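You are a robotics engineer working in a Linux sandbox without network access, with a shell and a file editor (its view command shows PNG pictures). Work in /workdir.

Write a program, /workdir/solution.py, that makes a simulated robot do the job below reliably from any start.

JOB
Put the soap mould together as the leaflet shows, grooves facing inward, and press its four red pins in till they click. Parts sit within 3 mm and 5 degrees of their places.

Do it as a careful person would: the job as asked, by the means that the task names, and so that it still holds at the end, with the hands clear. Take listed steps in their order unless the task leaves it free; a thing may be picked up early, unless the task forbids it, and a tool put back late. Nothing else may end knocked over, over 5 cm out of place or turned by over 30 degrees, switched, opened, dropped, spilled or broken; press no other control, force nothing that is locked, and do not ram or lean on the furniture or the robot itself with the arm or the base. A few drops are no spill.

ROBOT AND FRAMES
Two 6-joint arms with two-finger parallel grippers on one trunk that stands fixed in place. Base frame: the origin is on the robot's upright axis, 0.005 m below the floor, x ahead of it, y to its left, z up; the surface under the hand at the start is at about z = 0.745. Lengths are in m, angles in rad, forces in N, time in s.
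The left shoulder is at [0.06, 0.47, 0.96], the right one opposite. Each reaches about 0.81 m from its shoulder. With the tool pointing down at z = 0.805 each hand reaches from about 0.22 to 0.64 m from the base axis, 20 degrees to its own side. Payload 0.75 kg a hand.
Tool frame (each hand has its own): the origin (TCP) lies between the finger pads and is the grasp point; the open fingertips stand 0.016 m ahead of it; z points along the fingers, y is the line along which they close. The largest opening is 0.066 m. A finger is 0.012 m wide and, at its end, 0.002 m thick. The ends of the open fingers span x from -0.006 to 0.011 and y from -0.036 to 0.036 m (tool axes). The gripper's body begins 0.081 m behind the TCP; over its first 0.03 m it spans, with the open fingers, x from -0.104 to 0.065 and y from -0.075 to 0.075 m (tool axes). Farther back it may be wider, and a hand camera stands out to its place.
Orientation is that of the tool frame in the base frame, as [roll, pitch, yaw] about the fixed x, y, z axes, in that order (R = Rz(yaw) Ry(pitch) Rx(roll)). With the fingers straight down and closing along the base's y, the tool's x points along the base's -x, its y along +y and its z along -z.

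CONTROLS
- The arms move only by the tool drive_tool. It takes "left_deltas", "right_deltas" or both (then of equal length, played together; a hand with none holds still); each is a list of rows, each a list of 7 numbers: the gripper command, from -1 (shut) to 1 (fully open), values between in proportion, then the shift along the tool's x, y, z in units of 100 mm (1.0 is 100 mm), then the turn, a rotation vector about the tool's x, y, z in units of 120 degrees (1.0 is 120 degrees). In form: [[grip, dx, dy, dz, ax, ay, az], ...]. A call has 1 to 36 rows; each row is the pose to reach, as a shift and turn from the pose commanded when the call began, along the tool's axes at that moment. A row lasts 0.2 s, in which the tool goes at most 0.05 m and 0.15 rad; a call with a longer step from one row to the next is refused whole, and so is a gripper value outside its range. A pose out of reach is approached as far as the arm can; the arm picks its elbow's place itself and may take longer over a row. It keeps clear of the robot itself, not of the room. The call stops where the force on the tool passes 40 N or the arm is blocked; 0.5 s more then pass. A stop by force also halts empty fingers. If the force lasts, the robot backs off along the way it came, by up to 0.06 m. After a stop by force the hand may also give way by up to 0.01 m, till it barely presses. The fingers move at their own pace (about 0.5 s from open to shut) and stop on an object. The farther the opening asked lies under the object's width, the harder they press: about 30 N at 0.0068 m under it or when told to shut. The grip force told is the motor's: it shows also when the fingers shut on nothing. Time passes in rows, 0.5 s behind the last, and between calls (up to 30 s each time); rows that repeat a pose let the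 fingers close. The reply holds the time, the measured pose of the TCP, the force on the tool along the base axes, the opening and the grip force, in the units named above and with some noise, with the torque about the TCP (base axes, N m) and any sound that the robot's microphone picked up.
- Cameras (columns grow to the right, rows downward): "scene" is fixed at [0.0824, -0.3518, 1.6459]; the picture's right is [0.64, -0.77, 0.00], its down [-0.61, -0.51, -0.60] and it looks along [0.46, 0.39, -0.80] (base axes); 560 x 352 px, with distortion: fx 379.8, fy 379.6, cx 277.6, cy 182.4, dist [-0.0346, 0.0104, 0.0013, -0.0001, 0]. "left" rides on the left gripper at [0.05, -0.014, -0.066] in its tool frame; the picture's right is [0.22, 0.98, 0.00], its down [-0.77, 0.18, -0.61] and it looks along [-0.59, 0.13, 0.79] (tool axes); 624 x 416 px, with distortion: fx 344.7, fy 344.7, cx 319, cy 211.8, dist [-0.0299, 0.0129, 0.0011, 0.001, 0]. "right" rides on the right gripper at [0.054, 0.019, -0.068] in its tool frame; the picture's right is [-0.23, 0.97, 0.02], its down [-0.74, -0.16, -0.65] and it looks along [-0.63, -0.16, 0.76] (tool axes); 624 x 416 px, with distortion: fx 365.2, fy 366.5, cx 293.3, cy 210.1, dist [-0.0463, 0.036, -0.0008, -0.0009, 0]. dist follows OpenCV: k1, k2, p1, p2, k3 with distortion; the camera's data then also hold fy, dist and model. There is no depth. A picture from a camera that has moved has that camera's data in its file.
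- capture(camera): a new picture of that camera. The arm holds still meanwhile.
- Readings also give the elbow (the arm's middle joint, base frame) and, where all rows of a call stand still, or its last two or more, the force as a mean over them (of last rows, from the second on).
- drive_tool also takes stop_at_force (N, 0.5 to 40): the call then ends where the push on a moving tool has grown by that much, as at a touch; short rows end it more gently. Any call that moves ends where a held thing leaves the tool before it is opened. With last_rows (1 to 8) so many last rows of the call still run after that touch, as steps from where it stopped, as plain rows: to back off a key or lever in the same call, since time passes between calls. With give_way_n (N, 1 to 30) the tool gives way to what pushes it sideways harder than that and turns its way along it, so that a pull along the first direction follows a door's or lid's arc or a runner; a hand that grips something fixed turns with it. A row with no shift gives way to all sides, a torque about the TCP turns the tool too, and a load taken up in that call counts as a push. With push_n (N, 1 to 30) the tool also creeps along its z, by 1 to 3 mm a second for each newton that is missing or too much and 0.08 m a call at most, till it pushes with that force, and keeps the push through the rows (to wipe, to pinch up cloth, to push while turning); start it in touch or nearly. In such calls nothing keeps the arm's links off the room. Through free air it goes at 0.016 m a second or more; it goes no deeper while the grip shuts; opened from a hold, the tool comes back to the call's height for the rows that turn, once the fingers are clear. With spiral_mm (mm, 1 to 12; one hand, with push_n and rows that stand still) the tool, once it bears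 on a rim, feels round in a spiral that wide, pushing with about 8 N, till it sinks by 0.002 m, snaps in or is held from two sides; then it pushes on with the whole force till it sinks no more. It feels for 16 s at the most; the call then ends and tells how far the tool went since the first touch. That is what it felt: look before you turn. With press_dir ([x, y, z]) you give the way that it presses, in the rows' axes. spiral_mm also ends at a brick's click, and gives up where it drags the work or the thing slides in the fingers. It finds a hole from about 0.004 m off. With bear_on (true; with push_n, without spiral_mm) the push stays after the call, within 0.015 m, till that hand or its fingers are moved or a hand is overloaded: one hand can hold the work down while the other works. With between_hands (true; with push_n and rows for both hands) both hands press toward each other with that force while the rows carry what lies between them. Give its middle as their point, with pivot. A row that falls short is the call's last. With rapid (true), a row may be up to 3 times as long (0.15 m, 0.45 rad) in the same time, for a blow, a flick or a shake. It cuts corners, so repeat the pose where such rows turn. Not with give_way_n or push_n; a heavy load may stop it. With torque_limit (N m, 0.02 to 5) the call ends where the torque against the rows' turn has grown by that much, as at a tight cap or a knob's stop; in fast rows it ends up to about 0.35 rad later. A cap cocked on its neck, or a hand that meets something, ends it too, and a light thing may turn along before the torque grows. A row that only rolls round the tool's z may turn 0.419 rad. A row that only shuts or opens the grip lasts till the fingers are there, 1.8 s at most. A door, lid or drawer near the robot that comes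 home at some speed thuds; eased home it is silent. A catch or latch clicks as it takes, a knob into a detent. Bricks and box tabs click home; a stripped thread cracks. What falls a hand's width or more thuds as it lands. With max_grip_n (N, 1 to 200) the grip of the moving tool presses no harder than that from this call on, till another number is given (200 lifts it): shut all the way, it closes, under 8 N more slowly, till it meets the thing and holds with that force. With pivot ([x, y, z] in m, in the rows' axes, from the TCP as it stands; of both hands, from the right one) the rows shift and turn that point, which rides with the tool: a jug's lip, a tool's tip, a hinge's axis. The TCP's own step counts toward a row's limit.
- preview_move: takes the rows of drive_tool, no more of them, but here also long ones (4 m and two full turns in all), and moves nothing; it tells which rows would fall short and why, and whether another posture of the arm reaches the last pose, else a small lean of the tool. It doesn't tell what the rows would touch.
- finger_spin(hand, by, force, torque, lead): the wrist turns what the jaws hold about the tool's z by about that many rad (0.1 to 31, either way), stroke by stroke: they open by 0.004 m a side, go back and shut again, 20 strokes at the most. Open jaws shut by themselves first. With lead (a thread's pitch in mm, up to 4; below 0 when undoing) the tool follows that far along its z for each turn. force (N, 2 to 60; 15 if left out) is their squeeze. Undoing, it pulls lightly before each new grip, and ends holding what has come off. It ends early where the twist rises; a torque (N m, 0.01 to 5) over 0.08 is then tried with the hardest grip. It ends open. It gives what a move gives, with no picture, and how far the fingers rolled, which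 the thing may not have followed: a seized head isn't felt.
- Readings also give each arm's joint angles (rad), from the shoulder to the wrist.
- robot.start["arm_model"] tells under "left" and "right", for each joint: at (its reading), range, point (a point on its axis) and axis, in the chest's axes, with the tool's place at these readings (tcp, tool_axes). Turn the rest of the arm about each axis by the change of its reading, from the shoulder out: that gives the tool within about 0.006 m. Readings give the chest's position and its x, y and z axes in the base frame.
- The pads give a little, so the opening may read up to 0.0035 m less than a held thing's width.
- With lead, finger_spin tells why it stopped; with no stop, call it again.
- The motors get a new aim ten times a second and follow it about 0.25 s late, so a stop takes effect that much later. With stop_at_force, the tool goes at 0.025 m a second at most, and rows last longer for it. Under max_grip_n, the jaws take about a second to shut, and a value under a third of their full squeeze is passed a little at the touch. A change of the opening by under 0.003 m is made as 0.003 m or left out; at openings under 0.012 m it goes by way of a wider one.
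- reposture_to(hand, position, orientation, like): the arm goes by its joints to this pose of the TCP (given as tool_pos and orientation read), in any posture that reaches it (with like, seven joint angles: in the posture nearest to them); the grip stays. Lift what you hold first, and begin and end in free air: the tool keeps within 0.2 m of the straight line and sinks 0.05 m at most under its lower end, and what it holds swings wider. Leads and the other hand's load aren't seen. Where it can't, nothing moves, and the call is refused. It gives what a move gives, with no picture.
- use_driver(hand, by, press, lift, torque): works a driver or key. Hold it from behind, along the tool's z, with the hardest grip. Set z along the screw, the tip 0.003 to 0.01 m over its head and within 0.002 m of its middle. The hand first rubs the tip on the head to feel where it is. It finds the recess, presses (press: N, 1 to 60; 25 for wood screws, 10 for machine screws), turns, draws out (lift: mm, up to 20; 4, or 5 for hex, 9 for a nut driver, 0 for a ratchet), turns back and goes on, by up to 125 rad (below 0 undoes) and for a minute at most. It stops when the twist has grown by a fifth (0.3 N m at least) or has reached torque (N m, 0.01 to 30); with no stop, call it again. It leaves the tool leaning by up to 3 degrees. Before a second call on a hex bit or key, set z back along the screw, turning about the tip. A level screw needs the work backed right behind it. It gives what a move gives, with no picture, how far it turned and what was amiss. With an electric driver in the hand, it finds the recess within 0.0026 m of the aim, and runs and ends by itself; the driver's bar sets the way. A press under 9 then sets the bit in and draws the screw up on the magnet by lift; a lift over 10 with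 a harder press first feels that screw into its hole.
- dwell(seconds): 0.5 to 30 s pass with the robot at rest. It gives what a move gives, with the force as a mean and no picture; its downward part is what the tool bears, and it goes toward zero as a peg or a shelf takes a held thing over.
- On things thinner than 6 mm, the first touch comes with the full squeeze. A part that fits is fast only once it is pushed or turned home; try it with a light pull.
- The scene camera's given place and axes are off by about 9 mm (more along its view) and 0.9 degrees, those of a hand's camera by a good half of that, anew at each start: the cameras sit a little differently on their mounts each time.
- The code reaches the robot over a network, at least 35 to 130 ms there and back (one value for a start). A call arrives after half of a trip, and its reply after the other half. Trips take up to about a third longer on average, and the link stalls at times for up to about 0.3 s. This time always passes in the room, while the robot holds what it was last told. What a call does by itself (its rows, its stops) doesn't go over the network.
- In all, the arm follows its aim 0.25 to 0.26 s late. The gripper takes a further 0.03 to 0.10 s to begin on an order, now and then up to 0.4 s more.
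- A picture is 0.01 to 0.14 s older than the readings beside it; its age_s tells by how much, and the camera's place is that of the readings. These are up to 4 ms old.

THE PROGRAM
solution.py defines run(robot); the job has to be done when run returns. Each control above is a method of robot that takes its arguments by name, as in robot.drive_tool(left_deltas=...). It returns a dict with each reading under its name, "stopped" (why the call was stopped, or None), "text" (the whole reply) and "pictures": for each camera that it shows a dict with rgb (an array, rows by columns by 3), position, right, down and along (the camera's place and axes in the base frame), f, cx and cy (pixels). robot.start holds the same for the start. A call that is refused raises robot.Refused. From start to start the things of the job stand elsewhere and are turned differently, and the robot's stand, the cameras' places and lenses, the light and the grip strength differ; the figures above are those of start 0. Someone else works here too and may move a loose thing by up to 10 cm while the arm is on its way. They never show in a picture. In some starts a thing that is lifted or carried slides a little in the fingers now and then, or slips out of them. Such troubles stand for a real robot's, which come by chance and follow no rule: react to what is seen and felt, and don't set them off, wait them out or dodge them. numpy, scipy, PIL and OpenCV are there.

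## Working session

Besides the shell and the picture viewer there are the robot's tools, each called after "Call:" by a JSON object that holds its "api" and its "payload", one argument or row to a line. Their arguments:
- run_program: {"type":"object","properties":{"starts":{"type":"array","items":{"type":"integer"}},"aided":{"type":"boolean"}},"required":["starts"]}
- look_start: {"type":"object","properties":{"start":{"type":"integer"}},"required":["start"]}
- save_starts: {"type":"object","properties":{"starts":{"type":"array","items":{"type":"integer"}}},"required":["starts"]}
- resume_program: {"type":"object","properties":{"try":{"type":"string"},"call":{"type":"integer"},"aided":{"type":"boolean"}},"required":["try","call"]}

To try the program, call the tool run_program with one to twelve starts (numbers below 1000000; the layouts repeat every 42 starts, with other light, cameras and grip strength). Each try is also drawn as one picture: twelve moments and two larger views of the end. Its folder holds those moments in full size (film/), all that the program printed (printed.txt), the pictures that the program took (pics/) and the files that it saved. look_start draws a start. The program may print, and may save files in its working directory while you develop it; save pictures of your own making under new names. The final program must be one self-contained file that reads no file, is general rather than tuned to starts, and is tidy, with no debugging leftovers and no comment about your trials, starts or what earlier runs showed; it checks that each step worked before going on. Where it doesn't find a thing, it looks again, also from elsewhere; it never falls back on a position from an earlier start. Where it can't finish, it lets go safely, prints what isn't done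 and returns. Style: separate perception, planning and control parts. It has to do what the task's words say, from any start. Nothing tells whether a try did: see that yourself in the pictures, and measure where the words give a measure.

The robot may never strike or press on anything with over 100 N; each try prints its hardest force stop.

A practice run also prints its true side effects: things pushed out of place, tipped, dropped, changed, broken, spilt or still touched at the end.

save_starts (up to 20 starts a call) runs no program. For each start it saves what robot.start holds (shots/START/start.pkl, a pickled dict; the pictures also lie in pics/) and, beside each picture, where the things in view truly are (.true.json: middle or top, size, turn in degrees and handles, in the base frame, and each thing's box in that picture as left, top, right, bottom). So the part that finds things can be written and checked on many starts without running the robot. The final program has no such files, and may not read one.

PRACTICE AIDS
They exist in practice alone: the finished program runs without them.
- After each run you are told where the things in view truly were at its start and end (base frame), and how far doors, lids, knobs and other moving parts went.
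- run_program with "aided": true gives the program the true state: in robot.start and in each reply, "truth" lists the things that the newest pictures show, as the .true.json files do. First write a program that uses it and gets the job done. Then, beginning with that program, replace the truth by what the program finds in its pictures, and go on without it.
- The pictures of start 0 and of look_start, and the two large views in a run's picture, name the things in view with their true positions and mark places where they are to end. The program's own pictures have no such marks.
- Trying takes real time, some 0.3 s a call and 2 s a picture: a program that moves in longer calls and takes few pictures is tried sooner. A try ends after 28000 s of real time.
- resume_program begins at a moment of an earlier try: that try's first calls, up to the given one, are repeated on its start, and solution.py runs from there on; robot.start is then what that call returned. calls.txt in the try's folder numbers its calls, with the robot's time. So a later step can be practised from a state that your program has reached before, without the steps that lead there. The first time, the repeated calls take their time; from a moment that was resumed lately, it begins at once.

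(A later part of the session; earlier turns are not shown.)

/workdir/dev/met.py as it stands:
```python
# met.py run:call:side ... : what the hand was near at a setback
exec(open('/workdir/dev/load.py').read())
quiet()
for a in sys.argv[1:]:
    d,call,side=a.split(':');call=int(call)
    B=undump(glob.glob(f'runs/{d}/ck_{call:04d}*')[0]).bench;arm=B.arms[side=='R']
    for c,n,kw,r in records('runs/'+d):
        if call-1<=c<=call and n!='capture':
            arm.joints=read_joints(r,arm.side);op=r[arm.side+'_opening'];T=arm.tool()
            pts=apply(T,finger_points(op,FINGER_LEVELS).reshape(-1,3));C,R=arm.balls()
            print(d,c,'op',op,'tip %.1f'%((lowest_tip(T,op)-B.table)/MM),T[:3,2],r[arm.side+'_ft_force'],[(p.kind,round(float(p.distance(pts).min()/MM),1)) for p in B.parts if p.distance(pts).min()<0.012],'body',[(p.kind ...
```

```bash
cd /workdir && sed -n 1,215p src/h_*.py
```

```text
# ==================================================================================================
# Planning: grasps, and the route of a part from the table to its seat
# ==================================================================================================

HOVER = 0.06  # how far over a grasp or a seat the straight moves begin
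STAND_OFF = 0.006  # how far from a part a push begins
HAND_OVER_COST, PUT_DOWN_COST = 4.0, 4.5
LEANS = np.array([0, 4, 7, 10, 13]) * DEG  # a long wall let go at such a lean settles upright
SHAFT_HOLDS = 32, 22  # where a pin may be taken by its shaft, in mm from its point
FINGER_LEVELS = np.array([16, 12, 8, 4, 0, -5, -10, -16, -23, -32, -42, -52]) * MM


@dataclass
class Grasps:
    """Ways to hold a part: the TCP's poses in the part's frame, the widths gripped, and costs."""
    poses: np.ndarray
    widths: np.ndarray
    costs: np.ndarray

    def __getitem__(self, index):
        return Grasps(self.poses[index], self.widths[index], self.costs[index])


def bar_grasps(part):
    """Grasps over any long edge or face of a wall or divider, tilted along its length."""
    size_x, size_y, size_z = part.size
    places = span({"long wall": 0.098, "short wall": 0.07}.get(part.kind, size_x / 2 - 0.014), 0.014)
    tilts = -41, -35, -27, -15, 0, 15, 27, 35, 41
    across = grid(places, tilts, (0, 180), [0], (0.021, 0.014), [size_y], [size_z])
    below = grid(span(0.04, 0.04), (-50, -25, 0, 25, 50), (0, 180), [180], [0.015], [size_y], [size_z])
    flat = grid(span(1, 0.5) * places[0], (-20, 0, 20), (0, 180), (-90, 90), [min(size_y, 0.011)],
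                [size_z], [size_y])
    place, tilt, flip, roll, depth, width, height = np.vstack([across, below, flat]).T
    poses = (shift(place, 0, size_z / 2) @ turn("x", roll * DEG) @ shift(z=height / 2 - depth)
             @ turn("y", np.pi + tilt * DEG) @ turn("z", flip * DEG) @ shift(z=-FINGERTIP))
    costs = (place / (0.055 if "wall" in part.kind else 0.06)) ** 2 + (tilt / 50) ** 2 + 0.7 * (depth < 0.02)
    if part.kind == "long wall":  # held near an end, it may swing down by its own weight
        costs += (np.maximum(np.abs(place) - np.where(depth < 0.02, 0.056, 0.07), 0) / 0.01) ** 2
    return Grasps(poses, width, costs)


def pin_grasps(part):
    """Grasps on the head, which serve to set the pin, and on the shaft, which serve to pass it on."""
    heights = np.array([HEAD_MIDDLE, *SHAFT_HOLDS]) * MM * part.scale
    height, tilt, flip, roll = grid(heights, (0, 25, 40, 48, 54, 60, 72, 85, 100, 115, 130), (0, 180),
                                    (0, 90, 180, 270)).T
    head = height == heights[0]
    poses = (shift(z=height) @ turn("z", roll * DEG) @ turn("y", np.pi + tilt * DEG) @ turn("z", flip * DEG)
             @ shift(z=np.where(head, 0.005, 0.0035) - FINGERTIP))
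    end_on = poses[:, 2, :3] @ unit(np.array([0.05, 0, -0.075])) > 0.98  # to the hand's own camera
    return Grasps(poses, 2 * np.where(head, HEAD_RADIUS, PIN_RADIUS) * MM * part.scale, ~head + 0.6 * end_on)


def grasps_of(part):
    return pin_grasps(part) if part.kind == "pin" else bar_grasps(part)


def usable_grasps(arm, part):
    grasps = grasps_of(part)
    return grasps[arm.clears(part, grasps.poses)]


def grasp_of(arm):
    """The grasp by which an arm holds its load."""
    return Grasps(inverse(arm.hold)[None], np.array([arm.opening + 0.002]), np.zeros(1))


def shortage(value, enough, least):
    """A cost that grows to 1 as a value falls from enough to the least that will do."""
    return np.where(value < least, np.inf, (np.maximum(enough - value, 0) / (enough - least)) ** 2)


def reach_costs(arm, tools, margin):
    """Costs of the postures for these tool poses and for hovering over them."""
    costs = [shortage(joint_margin(arm.solve(shift(z=z) @ tools)), 0.35, margin) for z in (0, HOVER + 0.03)]
    return 1.5 * np.maximum(*costs)


def stretch_costs(arm, tools):
    """Costs of fine work at these tool poses: the straighter the arm, the less sure its moves."""
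    return 28 * shortage(arm.solve(shift(z=0.03) @ tools)[..., 2], 1.1, 0.33)


def body_costs(bench, arm, tools, least, ignore=()):
    """Costs of coming near the things with the hand's body, or near where the robot guards its own."""
    joints, hand, body = arm.solve(tools), arm.hand_balls(0.02), slice(2 * len(FINGER_BALLS), None)
    centres, radii = arm.balls(joints)
    to_things = bench.clearance(centres[:, body], radii[body], ignore)
    to_platform = box_distance(apply(arm.reported(joints), hand[:, :3]), *PLATFORM) - hand[:, 3]
    return shortage(np.minimum(to_things, to_platform.min(1) + 0.006), 0.022, least)


def lowest_tip(tools, openings):
    """The height of the lowest corner of the fingertips."""
    _, half_width, _, thickness = FINGER[0]
    up = tools[..., 2, :]
    return (up[..., 3] + FINGERTIP * up[..., 2] - half_width * np.abs(up[..., 0])
            - (openings / 2 + thickness) * np.abs(up[..., 1]))


def finger_room(bench, tools, openings, ignore, levels=FINGER_LEVELS):
    """How far the fingers stay from the things near them as they come straight down to these poses."""
    edges = finger_points(0, levels)
    skin, room = np.concatenate([edges, edges * [0.3, 1, 1]], 1).reshape(-1, 3), np.empty(len(tools))
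    outward = np.outer(np.repeat([0.5, -0.5], len(skin) // 2), [0, 1, 0])
    for some in batches(len(tools), 100):
        points = apply(tools[some], skin + openings[some, None, None] * outward)
        points = np.concatenate([points + [0, 0, z] for z in (0, 0.008, 0.02, 0.035)], 1)
        room[some] = bench.clearance(points, 0, ignore, table=False)
    return room


def pick_variants(part):
    """The poses, from where a part rests, into which the closing fingers may turn it; and their costs."""
    if part.kind == "pin":
        swivels, leans = np.vstack([grid([0], sorted(span(42, 7), key=abs)),
                                    grid((-20, 20, -35, 35), (0, -12, 12))]).T * DEG
        pivot = inverse(part.pose) @ shift(*apply(part.pose, [0, 0, np.mean(SHAFT_HOLDS) * MM]))
        rolls = turn("z", np.arctan2(part.pose[2, 1], part.pose[2, 0]) + leans)
        return pivot @ turn("z", swivels) @ inverse(pivot) @ rolls, 4 * np.abs(leans) + 15 * np.abs(swivels)
    leans = np.array([0, -8, 8, -15, 15, -22, 22] if "wall" in part.kind else [0, -4, 4, -8, 8]) * DEG
    pivot = shift(z=part.size[2] / 2) @ shift(*0.008 * part.pose[2, :3])
    return pivot @ turn("x", leans) @ inverse(pivot), 2 * (leans != 0) + (leans / (8 * DEG)) ** 2


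def pick_openings(bench, part, tools, widths):
    """For each grasp, the opening that best clears the part and its neighbours, and a cost."""
    margins, costs = np.array([0.007, 0.005, 0.0035, 0.0025]), []
    if part.kind == "pin":  # only its shaft swivels surely
        skew = np.abs(tools[:, :3, 1] @ part.pose[:3, 2])
        barred, widths, give = (skew > 0.1) & (widths > 0.01), widths + 0.026 * skew, 0.003
    else:
        barred, widths, give = False, widths + 0.012 * np.abs(tools[:, 2, 1]), 0.009
    lying = part.pose[2, 2] < 0.9  # so perhaps beside what doesn't give way
    caution = (16 if lying else 6) * (1 + bench.setbacks / 2)
    for margin in margins:
        tips = finger_room(bench, tools, widths + 2 * margin, [part], FINGER_LEVELS[:1])
        flanks = finger_room(bench, tools, widths + 2 * margin, [part])
        costs.append(3 * shortage(margin, 0.007, 0.002) + 4 * shortage(tips, 0.006, 0)
                     + caution * shortage(flanks, 0.004, -give))
    return widths + 2 * margins[np.argmin(costs, 0)], np.where(barred, np.inf, np.min(costs, 0))


def pick_costs(bench, arm, part, grasps):
    """Costs (variants x grasps) of picking a part up; a variant is tried only where it may be better."""
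    variants, extras = pick_variants(part)
    table = np.full((len(variants), len(grasps.poses)), np.inf)
    for k, (variant, extra) in enumerate(zip(variants, extras)):
        tools = part.pose @ variant @ grasps.poses
        costs = extra + reach_costs(arm, tools, 0.1) + shortage(-np.abs(tools[:, 2, 1]), -0.1, -0.75)
        costs += 3 * shortage(lowest_tip(tools, grasps.widths + 0.008) - bench.table, 0.001, -0.0045)
        if (left := costs < table.min(0)).any():
            costs[left] += body_costs(bench, arm, tools[left], 0.005)
        if (left := costs < table.min(0)).any():
            table[k, left] = costs[left] + pick_openings(bench, part, tools[left], grasps.widths[left])[1]
    return table


def seat_variants(part):
    """The poses, from its seat, in which a part may be let go; and their costs."""
    if part.kind == "long wall":
        edge = shift(y=part.size[1] / 2)
        off_liner = shift(y=-(0.1 + LINER[2] * np.tan(LEANS)) * MM)
        return off_liner @ edge @ turn("x", -LEANS) @ inverse(edge), (LEANS > 0) + (LEANS / (8 * DEG)) ** 2
    steps = {"short wall": 1, "pin": 24}.get(part.kind, 2)
    return turn("z", np.arange(steps) * 2 * np.pi / steps), np.zeros(steps)


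def place_costs(bench, arm, part, index, grasps, margin=0.1):
    """Costs (variants x grasps) of setting a part into a seat."""
    variants, extra = seat_variants(part)
    gone = [part] + [stray for stray in bench.strays if stray.kind == part.kind]
    proud = shift(z=0.006 * (part.kind == "pin"))
    tools = ((proud @ bench.seat_pose(part.kind, index) @ variants)[:, None] @ grasps.poses).reshape(-1, 4, 4)
    costs = np.where(tools[:, 2, 2] < -0.35, np.repeat(extra, len(grasps.poses)) + 1 + tools[:, 2, 2], np.inf)
    if (left := np.isfinite(costs)).any():
        costs[left] += reach_costs(arm, tools[left], margin) + stretch_costs(arm, tools[left])
    if (left := np.isfinite(costs)).any():
        costs[left] += body_costs(bench, arm, tools[left], 0.06 * margin, gone)
    if (left := np.isfinite(costs)).any():
        openings = np.tile(grasps.widths, len(variants))[left] + 0.012
        costs[left] += shortage(finger_room(bench, tools[left], openings, gone), 0.008, 0.035 * margin)
    return costs.reshape(len(variants), -1)


def plan_press(bench, pin):
    """The arm, and its pose, with the edge of its shut fingertips on a pin's head."""
    azimuth, tilt, flip = grid(np.arange(0, 360, 15), np.arange(8, 62, 4), (0, 180)).T * DEG
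    tools = (shift(*pin.top) @ turn("z", azimuth) @ turn("y", np.pi - tilt)
             @ shift(-FINGER[0, 1], 0, -FINGERTIP) @ turn("z", flip))
    home = shift(z=-bench.misses(pin)[0, 2]) @ tools
    costs = np.array([reach_costs(arm, tools, 0.08) + body_costs(bench, arm, home, 0.004, [pin])
                      + 2 * tilt ** 2 + bench.whim(len(tools)) for arm in bench.arms])
    if not np.isfinite(costs.min()):
        raise Setback("no hand reaches the pin's head")
    hand, k = np.unravel_index(costs.argmin(), costs.shape)
    return bench.arms[hand], tools[k]


def touching_poses(bench, part, spot, way, opening):
    """Poses in which a finger touches a part at a spot, or with its flank near it; openings and costs."""
    azimuth, tilt, roll = grid(np.arange(0, 360, 15), np.arange(5, 56, 7), np.arange(0, 360, 20)).T * DEG
    tools = turn("z", azimuth) @ turn("y", np.pi - tilt) @ turn("z", roll)
    corners = apply(tools, finger_points(opening, FINGER_LEVELS[:1])[0])
    tools[:, :3, 3] = spot - corners[range(len(tools)), (corners @ way).argmax(1)]
    tools = tools[np.max([joint_margin(arm.solve(tools)) for arm in bench.arms], 0) > 0]
    edges = finger_points(opening, np.arange(FINGERTIP, -0.04, -0.003)).reshape(-1, 3)
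    skin = apply(tools, np.r_[edges, edges * [0.3, 1, 1]]) - spot
    ahead, thickness = skin @ way, np.abs(way @ part.pose[:3, :3]) @ part.size
    aside = skin - ahead[..., None] * way
    facing = (part.distance(spot + 0.004 * way + aside) < 0.001) & (ahead < thickness + 2 * STAND_OFF)
    depths = facing * (ahead + 0.06 * length(aside))
    wedging = (depths / (length(aside) + 0.001)).max(1)
    costs = 6 * shortage(-wedging, 0, -0.7) + depths.max(1) / 0.004 + 2 * (1 + tools[:, 2, 2])
    return shift(*np.outer(-way, (facing * ahead).max(1))) @ tools, np.full(len(tools), opening), costs
```

```bash
cd /workdir && export OPENBLAS_NUM_THREADS=1; cat tools/n.sh; W=170 tools/n.sh 038_start146 528 538 .; echo; W=170 tools/n.sh 038_start146 712 722 .; echo;  W=170 tools/n.sh 038_start152 426 437 . | tail -14; echo;  W=170 tools/n.sh 038_start152 846 857 .; python dev/met.py 038_start146:722:L 038_start152:437:R
```

```text
#!/bin/bash
# n.sh run from to [pattern]
awk -v a=$2 -v b=$3 '$1>=a && $1<=b' runs/$1/notes.txt | grep -E "${4:- AT |CAUGHT|THROUGH|feel|SETBACK|press|TEXT}" | sed -E 's/^ *([0-9]+) +[0-9.]+ +/\1 /; s/([0-9]\.[0-9]{2})[0-9]/\1/g' | cut -c1-${W:-170}
529 CHECKPOINT step5
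529 costs [2.1 4.2 2.1 5.1 3.5 5.1 4.9 5.0 4.9]
529 ROUTE 2.1 pin pick L h59 a60u at [318.6 267.1]
531 follow pin 1 0.21 [-2.8 1.6 -0.0 -0.0 -0.0 -63.5]
531 follow pin 1 0.56 [0.3 1.2 -0.1 0.0 -0.4 9.0]
533 follow pin 1 0.21 [-2.8 1.6 -0.0 -0.0 -0.0 -63.5]
533 follow pin 1 0.59 [0.3 -0.2 -0.0 0.0 -0.3 0.6]
534 settle [0.2 -0.4 1.8 2.2 5.8 -0.7] 0.17
535 TEXT stopped in row 4 (left hand): the force on the tool changed by as much as was asked; the commanded pose now lies on the row's line, as far along as the tool got 
535 settle [-1.5 -0.6 2.6 5.7 -2.8 0.8] 2.22
535 shift [3.8 -1.0 -1.1] [-0.0 0.0 -0.0 0.2 -0.1 0.0]
536 settle [-1.2 -0.7 2.6 6.2 -7.3 -7.2] 3.81
536 shift [0.3 -0.1 0.0] [-0.0 0.0 -0.0 0.2 -0.1 -0.1]
537 settle [-1.2 -0.6 2.5 5.7 -7.8 -7.9] 7.82
537 shift [0.1 0.0 0.1] [0.0 -0.0 0.0 0.2 -0.1 -0.1]
538 settle [-1.2 -0.6 2.5 5.7 -7.8 -7.9] 7.77

712 guide -40.67 [0.2 0.8 -11.9] 0.38
712 shift [-3.8 3.4 -8.2] [-0.1 -0.2 0.0 -0.2 0.4 0.0]
713 guide -40.67 [-1.1 -0.4 -15.8] 0.32
713 shift [2.4 1.9 -4.2] [0.5 -0.4 -0.0 0.0 -0.0 0.7]
714 guide -40.67 [-1.2 0.2 -20.3] 3.32
714 shift [0.7 0.0 -4.2] [1.0 -1.0 -0.0 0.0 0.0 0.3]
715 guide -40.67 [-1.2 1.3 -21.9] 5.27
717 CHECKPOINT step7
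718 watcher 1.88 0.77 [103.9 -74.6 132.2]
721 seated pin 0 [72.1 7.9 11.4 34.5 69.2 68.6 67.5 23.1]
721 mould [-0.0 0.4 1.9] [-0.0 0.1 -0.0 -0.0] [0.1 -0.3 0.1 -0.5] [-0.0 -0.0 0.0 -0.0] [0.2 -0.1 0.2 -0.3]
721 PLACED pin 0 False [-1.2 0.7 30.7 -2.4 -0.7 30.7]
722 SETBACK the left hand met something
722 CHECKPOINT setback

431 seated short wall 0 [20.2 17.0 13.3 60.1 26.4 6.2 4.4 7.4 5.1 8.0 7.4 21.6 8.2 21.0 14.0 60.4 26.7 14.1 8.0 20.4 10.1 6.5 18.6 7.1 6.2]
431 mould [0.1 0.3 0.0] [1.3 -1.5 1.3 0.6] [0.2 0.2 -0.4 0.8] [-0.7 -0.1 -0.7 0.1] [0.6 -2.6 0.6 -2.1]
431 PLACED short wall 0 False [0.2 0.2 5.7 -0.4 0.8 22.4 -3.5 0.8 13.9]
431 CHECKPOINT step3
431 STUCK overhang [-1.8 0.5] across [0.6 0.4] sunk [0.2 13.8] splay [1.4 0.4]
431 COAX [-1.5 2.2 -1.0 0.2 2.1 0.3] long wall [0.0 1.0 0.0] 1.79
431 push plan 5.73 1 0.04 [0.4 0.0 -0.9] [0.1 -1.0 0.0] [-135.8 -8.5 9.7]
433 watcher 0.72 0.75 [-3.5 151.4 115.3]
436 seated short wall 0 [70.7 17.8 20.3 66.4 18.3 13.6 10.9 14.0 12.0 17.2 15.9 35.1 18.9 28.6 20.9 66.6 28.9 13.1 9.5 11.5 6.6 4.7 6.2 5.6 7.6]
436 mould [0.1 0.2 1.1] [1.9 -2.2 1.9 0.3] [0.8 0.2 0.1 1.2] [-0.6 -0.2 -0.6 0.3] [0.6 -2.6 0.6 -2.1]
436 PLACED short wall 0 False [0.8 0.2 5.7 0.1 1.2 22.8 -3.0 1.1 14.2]
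437 TEXT stopped in row 4 (right hand): the force on the tool changed by as much as was asked; the commanded pose now lies on the row's line, as far along as the tool got
437 SETBACK the right hand met something
437 CHECKPOINT setback

846 guide -0.10 [-0.6 0.4 18.7 -0.7 0.3 24.8] 0.53
846 shift [-1.8 -1.8 -3.2] [0.4 0.2 -0.1 -0.0 -0.1 -0.0]
847 guide -0.10 [-0.8 0.4 14.5 -0.9 0.4 19.9] -2.02
847 shift [-2.7 1.6 -5.2] [0.0 -0.0 0.0 -0.0 -0.0 0.3]
848 guide -0.10 [-0.9 0.9 12.0 -1.0 0.4 16.7] -0.36
848 shift [-1.4 -0.2 -5.0] [0.1 0.1 -0.0 0.0 0.0 0.3]
849 guide -0.10 [0.3 0.6 6.6 0.2 -0.5 11.6] -3.14
849 shift [-0.4 -1.5 -9.4] [-0.5 0.1 -0.1 -0.1 -0.2 -0.1]
850 guide -0.10 [0.8 0.6 0.7 0.7 -0.7 5.2] -1.57
850 shift [-1.4 2.5 -5.2] [-0.3 0.3 0.3 -0.0 0.0 0.1]
851 guide -0.10 [-0.4 1.0 -0.3 -0.5 -0.5 3.2] 1.07
851 shift [-0.5 -1.0 -4.3] [-0.0 -0.1 -0.1 -0.0 -0.0 0.2]
852 guide -0.10 [-1.5 1.9 -1.7 -1.5 -0.3 0.5] 1.12
857 seated long divider 0 [38.5 34.6 14.0 12.4 7.6]
857 mould [0.0 0.0 -1.3] [0.1 -0.0 0.1 -0.0] [-0.1 -0.2 -0.1 -0.1] [0.0 -0.2 0.0 -0.4] [-0.1 -0.3 -0.1 -0.1]
857 PLACED long divider 0 False [-4.5 -0.3 3.1 -4.6 -2.4 5.5 -5.0 -2.5 4.3]
857 SETBACK the long divider does not sit in its place
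857 CHECKPOINT setback
038_start146 722 op 0.0 tip 110.8 [ 0.13 -0.   -0.99] [-2.5, 1.7, 7.1] [('pin', 1.5)] body []
038_start152 437 op 0.0444 tip 76.0 [ 0.01  0.46 -0.89] [-1.5, -1.3, 3.8] [('short wall', 1.1)] body []
```

```bash
cd /workdir && export OPENBLAS_NUM_THREADS=1; W=150 tools/n.sh 038_start148 760 2000 "ROUTE|CAUGHT|SETBACK|THROUGH" | head -60; cat tools/ov.sh
```

```text
786 ROUTE 0.0 long divider pick R x0 z15 t-0d at [399.5 -328.7]
795 ROUTE 0.0 long divider fit R 0
832 THROUGH long divider 0 36.90 [0.0 0.0] attempt 0
847 ROUTE 0.0 long divider pick R x0 z15 t-0d at [408.3 -302.4]
857 ROUTE 0.0 long divider fit R 1
900 CAUGHT long divider 1 36.90 [1.0 0.0] [1.0 0.0]
935 CAUGHT long divider 1 36.90 [0.0 1.0] [1.0 1.0]
960 CAUGHT long divider 1 36.90 [0.0 1.0] [0.0 1.0]
977 CAUGHT long divider 1 36.90 [0.0 1.0] [0.0 1.0]
988 THROUGH long divider 1 36.90 [0.0 0.0] attempt 4
1002 ROUTE 0.1 short divider pick R x0 z15 t-0d at [382.0 -382.2]
1012 ROUTE 0.0 short divider fit R 1
1044 THROUGH short divider 1 36.90 [0.0 0.0] attempt 0
1057 THROUGH short divider 1 17.60 [0.0 0.0] attempt 0
1067 ROUTE 0.1 short divider pick R x0 z15 t-0d at [390.2 -355.6]
1075 ROUTE 0.0 short divider fit R 2
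1102 THROUGH short divider 2 36.90 [0.0 0.0] attempt 0
1111 THROUGH short divider 2 17.60 [0.0 0.0] attempt 0
1120 ROUTE 0.2 short divider pick R x0 z15 t-0d at [372.7 -408.8]
1130 ROUTE 0.0 short divider fit R 3
1163 THROUGH short divider 3 36.90 [0.0 0.0] attempt 0
1176 THROUGH short divider 3 17.60 [0.0 0.0] attempt 0
1186 ROUTE 1.4 short divider pick R x-42 z22 t-15u at [363.5 -436.6]
1194 ROUTE 0.1 short divider fit R 0
1227 CAUGHT short divider 0 36.90 [1.0 0.0] [1.0 0.0]
1238 CAUGHT short divider 0 36.90 [1.0 0.0] [1.0 0.0]
1246 CAUGHT short divider 0 36.90 [1.0 0.0] [1.0 0.0]
1264 CAUGHT short divider 0 36.90 [1.0 0.0] [1.0 1.0]
1288 CAUGHT short divider 0 36.90 [1.0 0.0] [1.0 1.0]
1315 CAUGHT short divider 0 36.90 [1.0 0.0] [1.0 0.0]
1340 CAUGHT short divider 0 36.90 [1.0 0.0] [1.0 1.0]
1366 THROUGH short divider 0 36.90 [0.0 0.0] attempt 7
1386 THROUGH short divider 0 17.60 [0.0 0.0] attempt 0
#!/bin/bash
# ov.sh RUN : one line per start
for r in runs/$1_*; do echo -n "${r#runs/}: "; grep -E "ROUTE|THROUGH|SETBACK|snap|CRASH|END|thud|force" $r/notes.txt | sed -E 's/^ *([0-9]+) +[0-9.]+ +/\1 /; s/^[0-9]+ THROUGH .* attempt (.*)/\1/; s/^([0-9]+) ROUTE ([0-9]+)\.. (.)[a-z]* ?(.)[a-z]* pick (.).*/|\1 \3\4\2\5/; s/^[0-9]+ ROUTE .* hand over.*/>/; s/^[0-9]+ ROUTE .* put down.*/_/; s/^[0-9]+ ROUTE .* fit . (.).*/#\1:/; s/^([0-9]+) SETBACK (the |there is )?(.*)/[\1 \3]/; s/^.*heard: snap.*/*/; s/^([0-9]+) .*thud.*/(\1 thud)/; s/^([0-9]+) TEXT.*force.*/(\1 F)/; s/cannot be made out in the/unseen/; s/long divider/ld/; s/short divider/sd/; s/ arm cannot reach that far/ reach/; s/END cpu ([0-9]+).* real ([0-9]+).*/END \1 \2/' | tr '\n' ' '; echo; done
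```

```bash
cd /workdir && export OPENBLAS_NUM_THREADS=1; W=150 tools/n.sh 038_start148 1194 1345 " AT |CAUGHT" ; cat dev/show.py; cd dev; python show.py ../runs/038_start148 1227 1264 1315
```

```text
1199 AT 35.78 [3.8 -4.1 31.5 4.1 -2.3 31.5] push -1.06 
1203 AT 35.78 [0.8 -0.0 26.3 1.2 0.4 31.9] push -0.18 
1210 AT 35.78 [-0.6 2.1 7.4 -0.3 -0.0 10.5] push -0.21 
1221 AT 35.78 [1.1 3.8 -0.8 1.3 0.5 1.7] push -2.09 
1227 AT 35.78 [1.4 2.3 1.0 1.7 -1.1 -3.9] push -1.95 
1227 CAUGHT short divider 0 36.90 [1.0 0.0] [1.0 0.0]
1238 AT 35.78 [1.7 1.9 1.8 2.0 -2.3 -7.6] push -3.12 
1238 CAUGHT short divider 0 36.90 [1.0 0.0] [1.0 0.0]
1246 AT 35.78 [1.8 -0.9 1.1 2.5 -1.3 -14.0] push -1.67 
1246 CAUGHT short divider 0 36.90 [1.0 0.0] [1.0 0.0]
1254 AT 35.78 [-2.6 -0.3 20.4 -2.5 -0.6 27.0] push 0.10 
1259 AT 35.78 [-0.7 0.7 6.4 -0.6 0.6 11.6] push 1.03 
1264 AT 35.78 [0.8 -0.0 -0.4 0.8 -1.6 1.3] push -1.28 
1264 CAUGHT short divider 0 36.90 [1.0 0.0] [1.0 1.0]
1270 AT 35.78 [1.1 1.0 26.3 1.1 2.6 29.5] push -0.12 
1277 AT 35.78 [-0.2 0.8 6.1 -0.2 1.0 11.1] push -4.39 
1288 AT 35.78 [1.5 2.0 0.1 1.5 1.9 0.1] push 0.25 
1288 CAUGHT short divider 0 36.90 [1.0 0.0] [1.0 1.0]
1293 AT 35.78 [-1.4 -2.0 19.0 -1.3 -1.1 25.2] push -0.17 
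1300 AT 35.78 [-0.6 0.6 5.4 -0.6 0.6 8.9] push 0.68 
1310 AT 35.78 [0.9 2.0 -0.9 0.9 1.0 2.2] push -2.33 
1315 AT 35.78 [1.2 1.8 5.6 1.9 -0.1 -8.9] push -1.05 
1315 CAUGHT short divider 0 36.90 [1.0 0.0] [1.0 0.0]
1322 AT 35.78 [-0.3 2.4 25.1 -0.2 2.6 30.7] push 0.09 
1328 AT 35.78 [-0.2 3.2 6.9 -0.3 1.7 11.7] push -0.67 
1340 AT 35.78 [0.3 -0.5 0.3 0.2 -2.2 1.5] push -2.93 
1340 CAUGHT short divider 0 36.90 [1.0 0.0] [1.0 1.0]
1345 AT 35.78 [1.4 -2.2 23.7 1.4 -0.0 28.3] push -7.33 
"""show.py run call... [raw] : draws kept views"""
from load import *
d=sys.argv[1];ims=[]
zoom=int(os.environ.get('Z',1))
for c in sys.argv[2:]:
    if not c.isdigit():continue
    f=glob.glob(f'{d}/k_{int(c):04d}_*')[0];views,part,parts=undump(f)[:3]
    for v in views:
        im=draw(v,[] if 'raw' in sys.argv else parts if 'all' in sys.argv else [part],parts,zoom)
        if zoom>1:
            u,w=(v.project(part.middle)[0]*zoom).astype(int);u=np.clip(u-312,0,im.shape[1]-624);w=np.clip(w-208,0,im.shape[0]-416);im=im[w:w+416,u:u+624]
        ims.append(im)
mont(ims,'/workdir/tmp/a.png',2,1.0)
```

View /workdir/tmp/a.png

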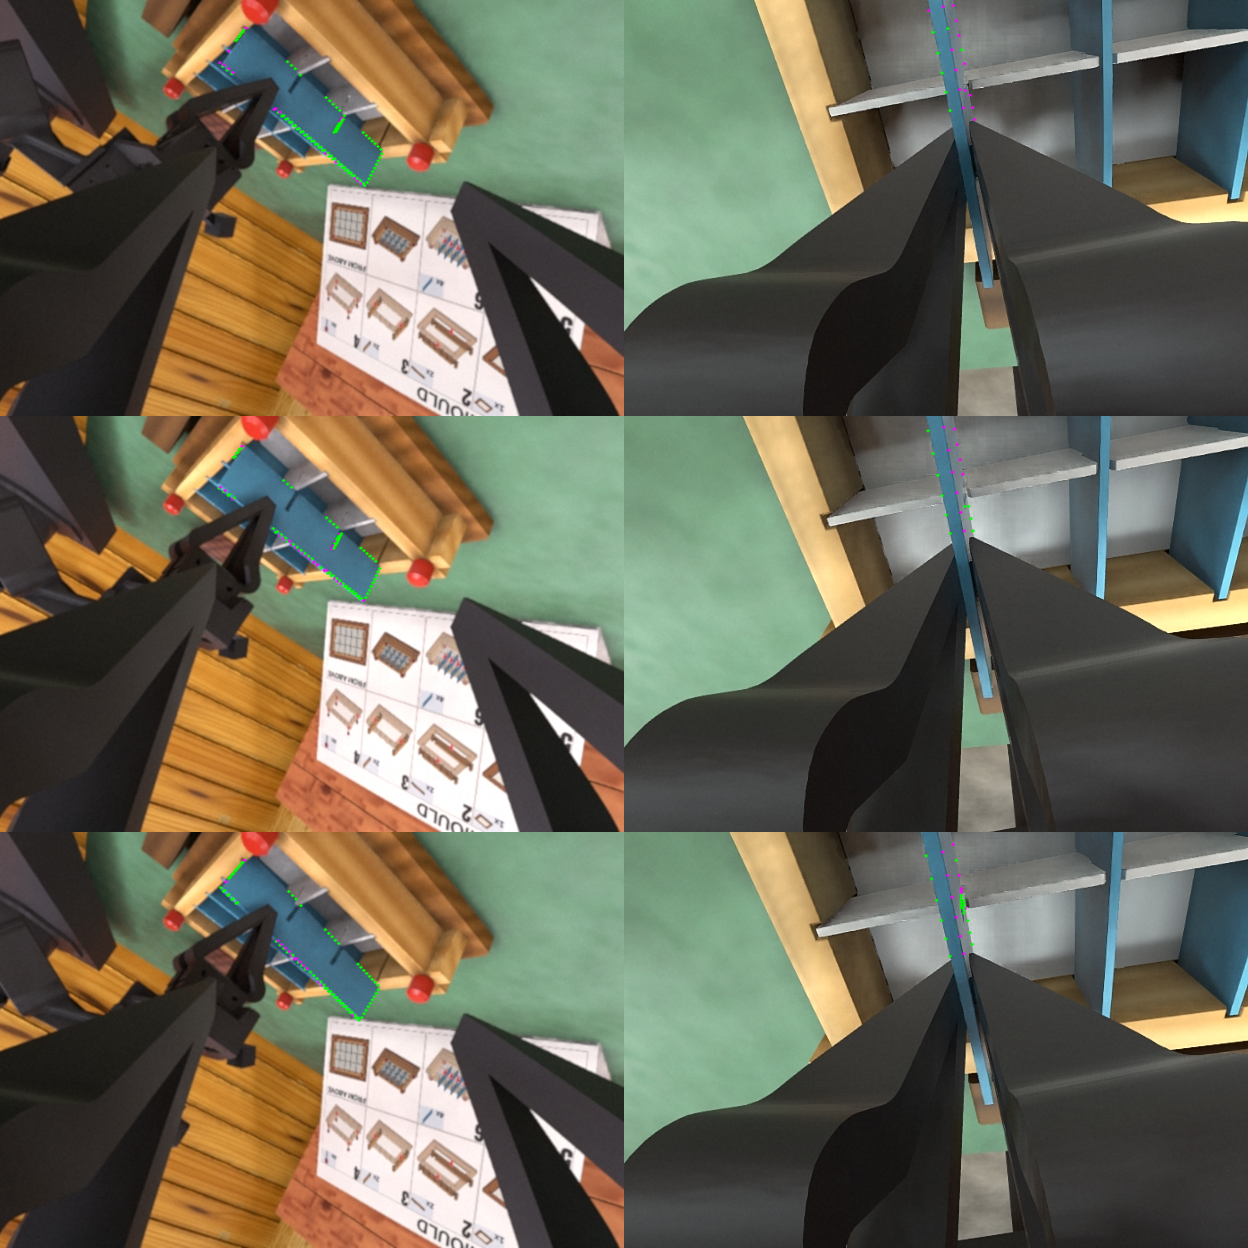

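```bash
cd /workdir && W=150 tools/n.sh 038_start148 1210 1221 "guide|shift"; echo;  W=150 tools/n.sh 038_start148 1259 1264 "guide|shift"; echo; W=150 tools/n.sh 038_start148 1277 1288 "guide|shift"; echo; W=150 tools/n.sh 038_start148 1300 1310 "guide|shift"; echo; W=150 tools/n.sh 038_start148 1328 1340 "guide|shift"; cat src/i_*.py
```

```text
1210 shift [0.7 -4.4 -0.4] [-0.2 0.1 0.0 0.0 -0.1 -0.1]
1211 guide 2.20 [-1.7 -1.0 1.0 -1.4 -3.6 4.5] -2.98
1211 shift [1.6 0.2 -4.8] [-0.2 -0.1 1.0 -0.2 0.1 0.1]
1212 guide 2.20 [0.5 -0.6 0.8 0.7 -3.0 3.9] -0.83
1212 shift [-0.1 0.3 -1.2] [-1.7 0.4 1.5 -0.0 0.0 -0.0]
1213 guide 2.20 [0.7 -0.7 0.6 0.9 -3.0 3.7] 0.52
1213 shift [-2.7 6.7 4.8] [-0.1 -0.3 0.1 0.2 -0.0 0.5]
1214 guide 2.20 [0.1 -0.7 1.9 0.3 -2.2 5.1] 0.20
1214 shift [0.1 0.7 0.3] [-0.2 0.1 -0.0 -0.0 0.0 0.0]
1215 guide 2.20 [0.5 -0.4 2.4 0.7 -1.7 5.6] -0.14
1215 shift [-0.4 0.5 -0.2] [0.0 -0.2 0.0 0.0 -0.0 -0.0]
1216 guide 2.20 [0.4 0.5 1.7 0.6 -0.8 4.8] 0.15
1216 shift [0.1 0.6 -4.3] [0.1 0.1 0.1 0.1 -0.1 0.1]
1217 guide -2.80 [1.1 1.4 0.1 1.3 0.3 3.2] 1.79
1217 shift [-1.2 -2.1 0.7] [0.4 -0.1 -0.0 0.1 -0.1 -0.0]
1218 guide -2.80 [1.3 3.6 0.4 1.6 2.2 3.1] -0.58
1218 shift [-0.3 -1.2 1.0] [-0.2 -0.1 0.2 0.3 -0.1 -0.1]
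1219 guide -2.80 [1.0 2.6 -2.0 1.2 0.7 0.5] -2.09
1221 shift [0.1 -1.5 2.3] [0.4 -0.3 0.4 0.3 -0.1 -0.0]

1259 shift [1.3 0.2 -2.8] [-0.3 0.2 0.0 0.1 -0.1 0.0]
1260 guide 2.20 [0.5 0.7 3.6 0.6 0.5 8.8] -0.39
1260 shift [-0.4 -0.4 4.4] [-0.6 0.3 -1.3 0.1 -0.0 -0.0]
1261 guide 2.20 [0.3 -0.1 3.7 0.4 -0.4 9.0] -1.24
1261 shift [-1.9 -1.6 -7.0] [-0.4 0.1 -0.1 -0.1 0.1 -0.3]
1262 guide -2.80 [0.1 -0.2 -3.6 0.2 -1.2 1.3] -1.28
1264 shift [-3.6 5.3 6.2] [0.4 -0.2 0.0 0.1 -0.1 0.6]

1277 shift [0.0 -1.0 -4.5] [-0.1 0.0 0.2 -0.0 -0.0 -0.0]
1278 guide 2.20 [1.1 0.8 4.3 1.2 0.9 9.1] -3.69
1278 shift [-4.1 2.1 -1.7] [-1.3 0.4 0.0 0.0 -0.0 0.2]
1279 guide 2.20 [0.9 -0.1 1.5 0.9 0.1 6.4] -3.84
1279 shift [-0.0 1.6 -2.7] [-0.4 -0.7 0.8 -0.0 0.0 0.0]
1280 guide 2.20 [0.7 0.9 1.4 0.8 1.0 6.5] -0.44
1280 shift [-0.3 0.3 6.2] [-0.1 -0.2 -0.4 0.1 -0.1 0.0]
1281 guide 2.20 [-0.8 -2.9 0.6 -0.7 -2.4 6.6] -3.26
1281 shift [3.8 -0.8 -5.8] [-0.5 0.5 -0.2 -0.2 0.1 -0.1]
1282 guide 2.20 [0.5 -0.1 3.5 0.6 0.4 9.0] 0.98
1282 shift [-2.3 -1.6 -4.0] [-0.9 0.2 0.1 -0.1 0.0 -0.2]
1283 guide -2.80 [1.3 3.1 2.5 1.4 3.2 7.3] -1.75
1283 shift [-1.0 -0.3 -1.2] [-0.3 0.1 0.1 0.2 -0.1 -0.0]
1284 guide -2.80 [0.9 2.6 0.1 1.0 2.6 5.0] -2.50
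1284 shift [-0.3 0.1 -1.1] [0.1 -0.2 -0.1 0.2 -0.1 0.1]
1285 guide -2.80 [1.1 3.0 -0.3 1.2 3.0 4.5] -1.32
1285 shift [-0.9 0.3 -0.5] [0.0 -0.1 0.1 0.2 -0.1 0.2]
1286 guide -2.80 [0.5 2.2 -3.1 0.5 1.7 1.5] 0.25
1288 shift [1.0 1.5 12.3] [0.6 -0.4 -0.0 0.3 -0.2 0.3]

1300 shift [4.1 -1.9 -2.0] [1.3 -0.7 0.2 0.1 -0.1 -0.2]
1301 guide 2.20 [-1.5 -0.3 1.4 -1.4 -0.4 5.3] 0.00
1301 shift [3.1 2.2 4.6] [0.3 -0.2 0.1 0.2 -0.1 -0.1]
1302 guide 2.20 [-0.4 0.9 1.9 -0.4 0.9 6.2] -0.29
1302 shift [0.6 -0.6 2.1] [-0.3 0.1 0.2 0.1 -0.0 -0.0]
1303 guide 2.20 [0.0 0.5 3.3 0.1 0.5 7.9] -1.21
1303 shift [-2.7 2.9 -6.6] [0.0 -1.6 -0.1 0.0 -0.0 0.1]
1304 guide -2.80 [1.1 2.9 -0.6 1.2 2.6 3.4] 1.59
1304 shift [-1.7 -1.1 1.6] [-0.4 -0.2 0.8 0.2 -0.1 0.4]
1305 guide -2.80 [1.5 3.9 -0.5 1.5 3.5 3.3] -1.26
1305 shift [-0.7 -1.0 2.5] [-0.2 -0.7 1.6 0.3 -0.2 0.0]
1306 guide -2.80 [1.2 3.3 -1.0 1.3 2.9 2.7] -3.47
1306 shift [2.1 -2.0 4.4] [0.2 -0.1 0.1 0.3 -0.2 -0.0]
1307 guide -2.80 [0.6 1.6 -1.5 0.7 1.3 2.7] -5.17
1307 shift [-0.8 0.6 -4.5] [0.1 -0.1 0.0 0.1 -0.1 -0.0]
1308 guide -2.80 [0.4 1.3 -2.7 0.4 0.9 1.3] -2.33
1310 shift [-1.7 -0.2 -1.2] [-0.0 -0.1 0.1 0.1 -0.1 -0.0]

1328 shift [3.3 -6.1 4.1] [-0.0 -0.2 0.0 0.2 -0.2 -0.2]
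1329 guide 2.20 [-0.3 2.5 5.0 -0.4 1.2 9.9] -3.72
1329 shift [0.6 -1.7 1.4] [-0.3 0.2 0.1 0.2 -0.1 -0.0]
1330 guide 2.20 [0.0 -0.8 0.3 -0.0 -2.1 5.8] -6.40
1330 shift [-2.4 4.0 -0.3] [-0.5 0.1 -0.0 -0.1 0.0 0.1]
1331 guide 2.20 [-0.3 -1.6 0.1 -0.3 -2.7 5.9] -3.46
1331 shift [-0.2 1.3 -3.1] [-0.0 0.0 0.2 -0.1 0.1 0.1]
1332 guide 2.20 [-0.1 -1.1 0.8 -0.1 -2.4 6.3] -3.22
1332 shift [1.7 -0.6 -1.8] [-1.1 0.3 0.2 -0.1 0.1 0.0]
1333 guide 2.20 [1.0 1.0 3.2 1.0 -0.4 8.2] -1.37
1333 shift [-2.2 0.7 5.6] [-0.1 0.0 -0.8 0.1 -0.1 0.0]
1334 guide 2.20 [0.2 -0.6 4.1 0.2 -2.0 9.7] -2.82
1334 shift [2.3 -3.4 -2.9] [-1.1 0.4 0.0 -0.1 0.0 -0.1]
1335 guide 2.20 [1.1 1.5 4.4 1.1 0.1 9.3] -4.22
1335 shift [-0.0 -1.0 1.6] [-1.1 0.2 -0.1 0.1 -0.1 -0.1]
1336 guide 2.20 [0.9 1.0 4.3 0.8 -0.4 9.4] -3.32
1336 shift [-3.7 1.6 -4.0] [-0.8 0.2 -0.1 0.0 -0.0 0.1]
1337 guide -2.80 [0.3 -0.6 0.5 0.3 -1.8 5.5] -3.86
1337 shift [-1.6 0.0 -5.5] [0.5 -0.1 0.2 -0.1 0.1 0.1]
1338 guide -2.80 [-0.8 -0.8 -3.8 -0.8 -2.1 1.0] -2.93
1340 shift [0.5 1.0 8.1] [0.1 -0.3 -0.1 0.1 -0.1 0.0]
# ==================================================================================================
# Control: driving the soft arms. A joint moves only once its command leads it by more than its
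# play. Pure shifts are carried out precisely; turns are not, and very small ones are left out.
# ==================================================================================================

ROW_SHIFT, ROW_TURN = 0.1, 120 * DEG  # the units of drive_tool
LEAST_TURN = 0.011
FREE_PACE, LOADED_PACE, SLOW_PACE = (0.042, 0.13), (0.036, 0.12), (0.012, 0.06)  # most in one row
CREEPING_PACE = 0.003, 0.02
JOINT_GRAIN = np.array([0.6, 0.8, 1.0, 1.2, 1.2, 1.2]) * 1e-3  # the least motion that shows
SAG = np.array([0, -10, 5, 2, -5, 0]) * 1e-3  # the lead that bears the arm's weight
PLAY = np.array([4.2, 27.5, 6.3, 2.3, 2.3, 3.0]) * 1e-3  # the shoulder's is per metre of reach
STIFFNESS = np.array([90, 290, 200, 55, 75, 40])  # N m per rad
EASE = np.array([0.6, 0.85, 0.5, 0, 0, 0])  # the share of its play by which an idle joint may be led
DOUBT = 0.006  # how far the record of a joint's command may be out
DRAG_DOWN, WALL_WEIGHT = 2.3, 0.9  # N, as they show at the wrist


def read_joints(reading, side):
    """Joint angles that agree with the tool's reading and, where that is coarse, with their own."""
    tcp = frame(Rotation.from_euler("xyz", reading[f"{side}_orientation"]).as_matrix(),
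                np.subtract(reading[f"{side}_tool_pos"], SHOULDER[side]))
    joints = solve_joints(tcp)
    misfit = np.copysign(np.delete(reading[f"{side}_joint angles"], 2), joints) - joints
    slopes = (solve_joints(nudge(tcp, 1e-6 * np.eye(6)[3:])) - joints) / 1e-6
    return joints + np.linalg.solve(slopes @ slopes.T + np.eye(3), slopes @ misfit) @ slopes


def play(joints):
    return PLAY * [1, length(link_frames(joints)[3][:2, 3]), 1, 1, 1, 1]


def gauge(pose, tolerances):
    """Turns twists into multiples of some tolerances along and about a pose's axes, in mm and mrad."""
    return np.kron(np.eye(2), pose[:3, :3].T) / np.array(tolerances)[:, None] / MM


def within_reach(arm, tools):
    """Whether the arm can take these poses, at a pinch."""
    return joint_margin(arm.solve(tools)) > min(joint_margin(arm.joints) - 0.02, -0.08)


class Driver:
    """Turns joint paths into rows for drive_tool, and keeps the arms' models up to date."""

    def __init__(self, robot):
        self.robot, self.arms = robot, []
        for side in SIDES:
            tool = shift(*SHOULDER[side]) @ link_frames(read_joints(robot.start, side))[-1]
            picture = robot.capture(camera=side)["pictures"][side]
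            self.arms.append(Arm(side, inverse(tool) @ camera_pose(picture), picture))
        self.push, self.clicks = {}, 0
        self.take_in(robot.start)
        self.command = {arm: arm.joints - SAG for arm in self.arms}
        self.jaws = {arm: FULL_OPENING for arm in self.arms}
        self.drift = {}  # by how much the record has been amended, for an arm that is hemmed in

    def take_in(self, reading):
        self.reading = {key: value for key, value in reading.items() if key != "pictures"}  #DBG
        self.clicks += any(sound in reading.get("text", "") for sound in ("snap", "click"))
        for arm in self.arms:
            arm.joints, arm.opening = read_joints(reading, arm.side), reading[f"{arm.side}_opening"]
            wrist = apply(arm.tool(), [0, 0, -WRIST_TO_TCP])
            wrench = np.r_[reading[f"{arm.side}_ft_force"], reading[f"{arm.side}_wrist_torque"]]
            torque = -arm.jacobian(wrist)[:, 1] @ wrench
            self.push[arm] = torque / length(wrist[:2] - arm.mount[:2, 3]) - DRAG_DOWN
            if arm.load:
                arm.load.pose = arm.tool() @ arm.hold
                self.push[arm] += WALL_WEIGHT * ("wall" in arm.load.kind)

    def capture(self, arm=None):
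        name = arm.side if arm else "scene"
        return View(self.robot.capture(camera=name)["pictures"][name], self.arms, arm)

    def send(self, arm, commands, **options):
        """Plays joint commands, one to a row; tells whether all of them ran."""
        start, stopped = arm.joints, False
        for first in range(0, len(commands), 36):
            origin = link_frames(self.command[arm] + SAG)[-1]
            poses = link_frames(np.array(commands[first:first + 36]) + SAG)[-1]
            rows = offset(inverse(origin) @ poses, np.eye(4))
            for row, previous in zip(rows, [np.zeros(6), *rows]):
                if length(row[3:] - previous[3:]) < LEAST_TURN:
                    row[3:] = previous[3:]
            grip = np.full(len(rows), np.clip(2 * self.jaws[arm] / FULL_OPENING - 1, -1, 1))
            deltas = np.c_[grip, rows[:, :3] / ROW_SHIFT, rows[:, 3:] / ROW_TURN]
            try:
                reply = self.robot.drive_tool(**{f"{arm.side}_deltas": deltas.tolist()}, **options)
            except self.robot.Refused as refusal:
                raise Setback(f"the {arm.side} arm refused a move") from refusal
            self.take_in(reply)
            self.command[arm] = solve_joints(origin @ nudge(np.eye(4), rows[-1])) - SAG
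            if stopped := bool(reply["stopped"]):
                break
        if stopped:
            self.command[arm] = arm.joints - SAG
        elif self.push[arm] < 1.5:
            self.reckon_command(arm, start, [*commands[:-1], self.command[arm]])
        for hand in self.arms:
            if hand.load and hand.opening < EMPTY_OPENING:
                raise Setback(f"the {hand.load.kind} slipped out of the {hand.side} hand")
        return not stopped

    def reckon_command(self, arm, start, commands):
        """Renews the record of the command from where the joints are and which way they came."""
        expected, width, motion = start, play(arm.joints), arm.joints - start
        for command in commands:
            expected = np.clip(expected, command - width, command + width)
        unforeseen = (expected == start) & (np.abs(motion) > 2.5 * JOINT_GRAIN)
        lead = np.where(unforeseen, np.sign(motion) * width, commands[-1] - expected)
        amendment = arm.joints + lead - commands[-1]
        if arm in self.drift:
            amendment = np.clip(self.drift[arm] + amendment, -DOUBT, DOUBT) - self.drift[arm]
            self.drift[arm] += amendment
        self.command[arm] = commands[-1] + amendment

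    def hem_in(self, arm, hemmed=True):
        """Notes whether the tool may be held back by what it touches, so that trims don't wind it up."""
        if hemmed:
            self.drift.setdefault(arm, np.zeros(6))
        else:
            self.drift.pop(arm, None)

    def rows(self, arm, commands, pace):
        """Thins a path of joint commands out to as few rows as the pace allows."""
        commands = joint_path([self.command[arm], *commands], 0.008)
        poses = link_frames(commands)[-1]
        steps = offset(poses[1:], poses[:-1])
        time = np.r_[0, np.cumsum((length(steps.reshape(-1, 2, 3)) / pace).max(1))]
        count = int(time[-1]) + 1
        return [*commands[np.searchsorted(time, np.arange(1, count) * time[-1] / count)], commands[-1]]

    def transit(self, arm, way):
        self.hem_in(arm, False)
        rows = self.rows(arm, way[1:], LOADED_PACE if arm.load else FREE_PACE)
        if not self.send(arm, rows + rows[-1:]) or travel(arm.joints, way[-1]) > 0.25:
            raise Setback(f"the {arm.side} arm was stopped on its way")

    def glide(self, arm, goal, pace=SLOW_PACE, **options):
        """Takes up the joints' play, then moves the tool along a straight line."""
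        twist = offset(goal, arm.tool())
        count = int(max(length(twist[:3]) / pace[0], length(twist[3:]) / pace[1])) + 1
        path = nudge(arm.tool(), np.linspace(0, twist, count + 1)[1:])
        if not within_reach(arm, path).all():
            raise Setback(f"the {arm.side} arm cannot reach that far")
        commands, reached = [self.command[arm]], arm.joints
        for joints in arm.solve(path):
            moving = np.abs(joints - reached) > JOINT_GRAIN
            lead = np.sign(joints - reached) * play(joints)
            for aim in (reached, joints) if len(commands) == 1 else (joints,):
                commands.append(np.where(moving, aim + lead, commands[-1]))
            reached = np.where(moving, joints, reached)
        return self.send(arm, joint_path(commands, 0.14)[1:], **options)

    def best_shift(self, arm, slopes, wanted, guess):
        """The pure shift of the command that does most of what is wanted, and what it leaves undone."""
        joints_per_shift = np.linalg.inv(arm.jacobian(arm.tool()[:3, 3]))[:, :3]
        widths = np.outer((0.8, 1.15), play(arm.joints))[:, None]
        slack = np.clip(self.command[arm] - arm.joints, -play(arm.joints), play(arm.joints))
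        present = self.command[arm] - arm.joints + slack * (widths / play(arm.joints) - 1)
        for reach, step in ((0.008, 0.0008), (0.0012, 0.0002)):
            shifts = guess + grid(*[span(reach, step)] * 3)
            leads = present + shifts @ joints_per_shift.T
            left = wanted - (leads - np.clip(leads, -widths, widths)) @ slopes.T
            shrug = np.maximum(widths - leads, 0)[0, :, 1]  # the shoulder is best kept ready to sink
            best = np.argmin((left ** 2).sum(2).mean(0) + length(shifts) / 0.04 + shrug / 0.012)
            guess = shifts[best]
        return guess, left[:, best].mean(0)

    def best_command(self, arm, slopes, wanted):
        """The command that does what is wanted with the fewest joints, reversed as little as may be."""
        present, width, options = self.command[arm] - arm.joints, play(arm.joints), []
        for used in grid(*[(0, 1)] * 6):
            columns = slopes * used
            change = np.linalg.solve(columns.T @ columns + np.eye(6) / 0.1 ** 2, columns.T @ wanted)
            scatter = 0.3 * JOINT_GRAIN ** 2 + (0.08 * (np.sign(change) * width - present)) ** 2
            cost = np.sum((columns @ change - wanted) ** 2) + (columns ** 2 @ scatter).sum()
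            options.append((cost, change))
        change = min(options, key=lambda option: option[0])[1]
        at_ease = np.clip(present, -EASE * width, EASE * width)
        return arm.joints + np.where(change != 0, change + np.sign(change) * width, at_ease)

    def trim(self, arm, point, twist, weights):
        """Makes up a small twist about a point that rides with the tool, if it can by a pure shift."""
        slopes, wanted = weights @ arm.jacobian(point), weights @ twist
        step, left = self.best_shift(arm, slopes, wanted, twist[:3])
        if np.abs(left).max() < 0.9:
            note("   shift", step / MM, left)  #DBG
            return self.shift_by(arm, step)
        command = self.best_command(arm, slopes, wanted)
        poses = link_frames(np.array([self.command[arm], command]))[-1]
        rows = self.rows(arm, [command], FREE_PACE)
        if length(offset(*poses)[3:]) < 1.5 * LEAST_TURN:  # so go by a detour within the shoulder's play
            detour = 1.5 * np.copysign(play(arm.joints), arm.joints - command) * np.eye(6)[1]
            rows = [command + detour, command]
        note("   turn", (command - self.command[arm]) * 1e3, len(rows))  #DBG
        return self.send(arm, rows)

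    def inch(self, arm, point, way, weights):
        """Moves a point that rides with the tool a short way, by a pure shift."""
        step, _ = self.best_shift(arm, weights @ arm.jacobian(point), weights[:, :3] @ way, way)
        note("   shift", step / MM, _)  #DBG
        return self.shift_by(arm, step)

    def shift_by(self, arm, step):
        steps = np.linspace(0, step, int(length(step) / 0.005) + 2)[1:]
        pose = link_frames(self.command[arm] + SAG)[-1]
        return self.send(arm, solve_joints(shift(*steps.T) @ pose) - SAG)

    def settle(self, arm, riding, goal, tolerances, tries):
        """Trims a frame that rides with the tool to a goal; tells whether it came near enough."""
        weights = gauge(goal, tolerances)
        for attempt in range(tries + 1):
            pose, patience = arm.tool() @ riding, 1 + 0.5 * attempt / tries
            twist = offset(goal, pose)
            note("  settle", gauge(goal, np.ones(6)) @ twist, self.push[arm])  #DBG
            if np.abs(weights @ twist).max() < patience:
                return True
            if attempt < tries:
                self.trim(arm, pose[:3, 3], twist, weights / patience)
        return False

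    def press(self, arm, point, aim, force):
        """Shifts a point that rides with the tool to an aim, where it is to bear down with a force."""
        slopes = arm.jacobian(point)[:3]
        bend = -force * slopes[2] / STIFFNESS
        lead = bend + np.clip(bend / 0.004, -1, 1) * play(arm.joints)
        return self.shift_by(arm, aim - point + slopes @ (arm.joints + lead - self.command[arm]))

    def drag(self, arm, goal):
        """Commands a pose, however far the tool trails it."""
        return self.send(arm, self.rows(arm, [arm.solve(goal)], CREEPING_PACE))

    def set_jaws(self, arm, opening, rows=2):
        self.jaws[arm] = opening
        self.send(arm, [self.command[arm]] * rows)
```

```bash
cd /workdir && export OPENBLAS_NUM_THREADS=1; python tools/build.py final && awk 'length>110' solution.py; python tools/build.py; df -h /workdir | tail -1; du -sh runs
```

```text
3163 lines
{}
3225 lines
/dev/vda        252G   27G   56G  33% /
25G	runs
```

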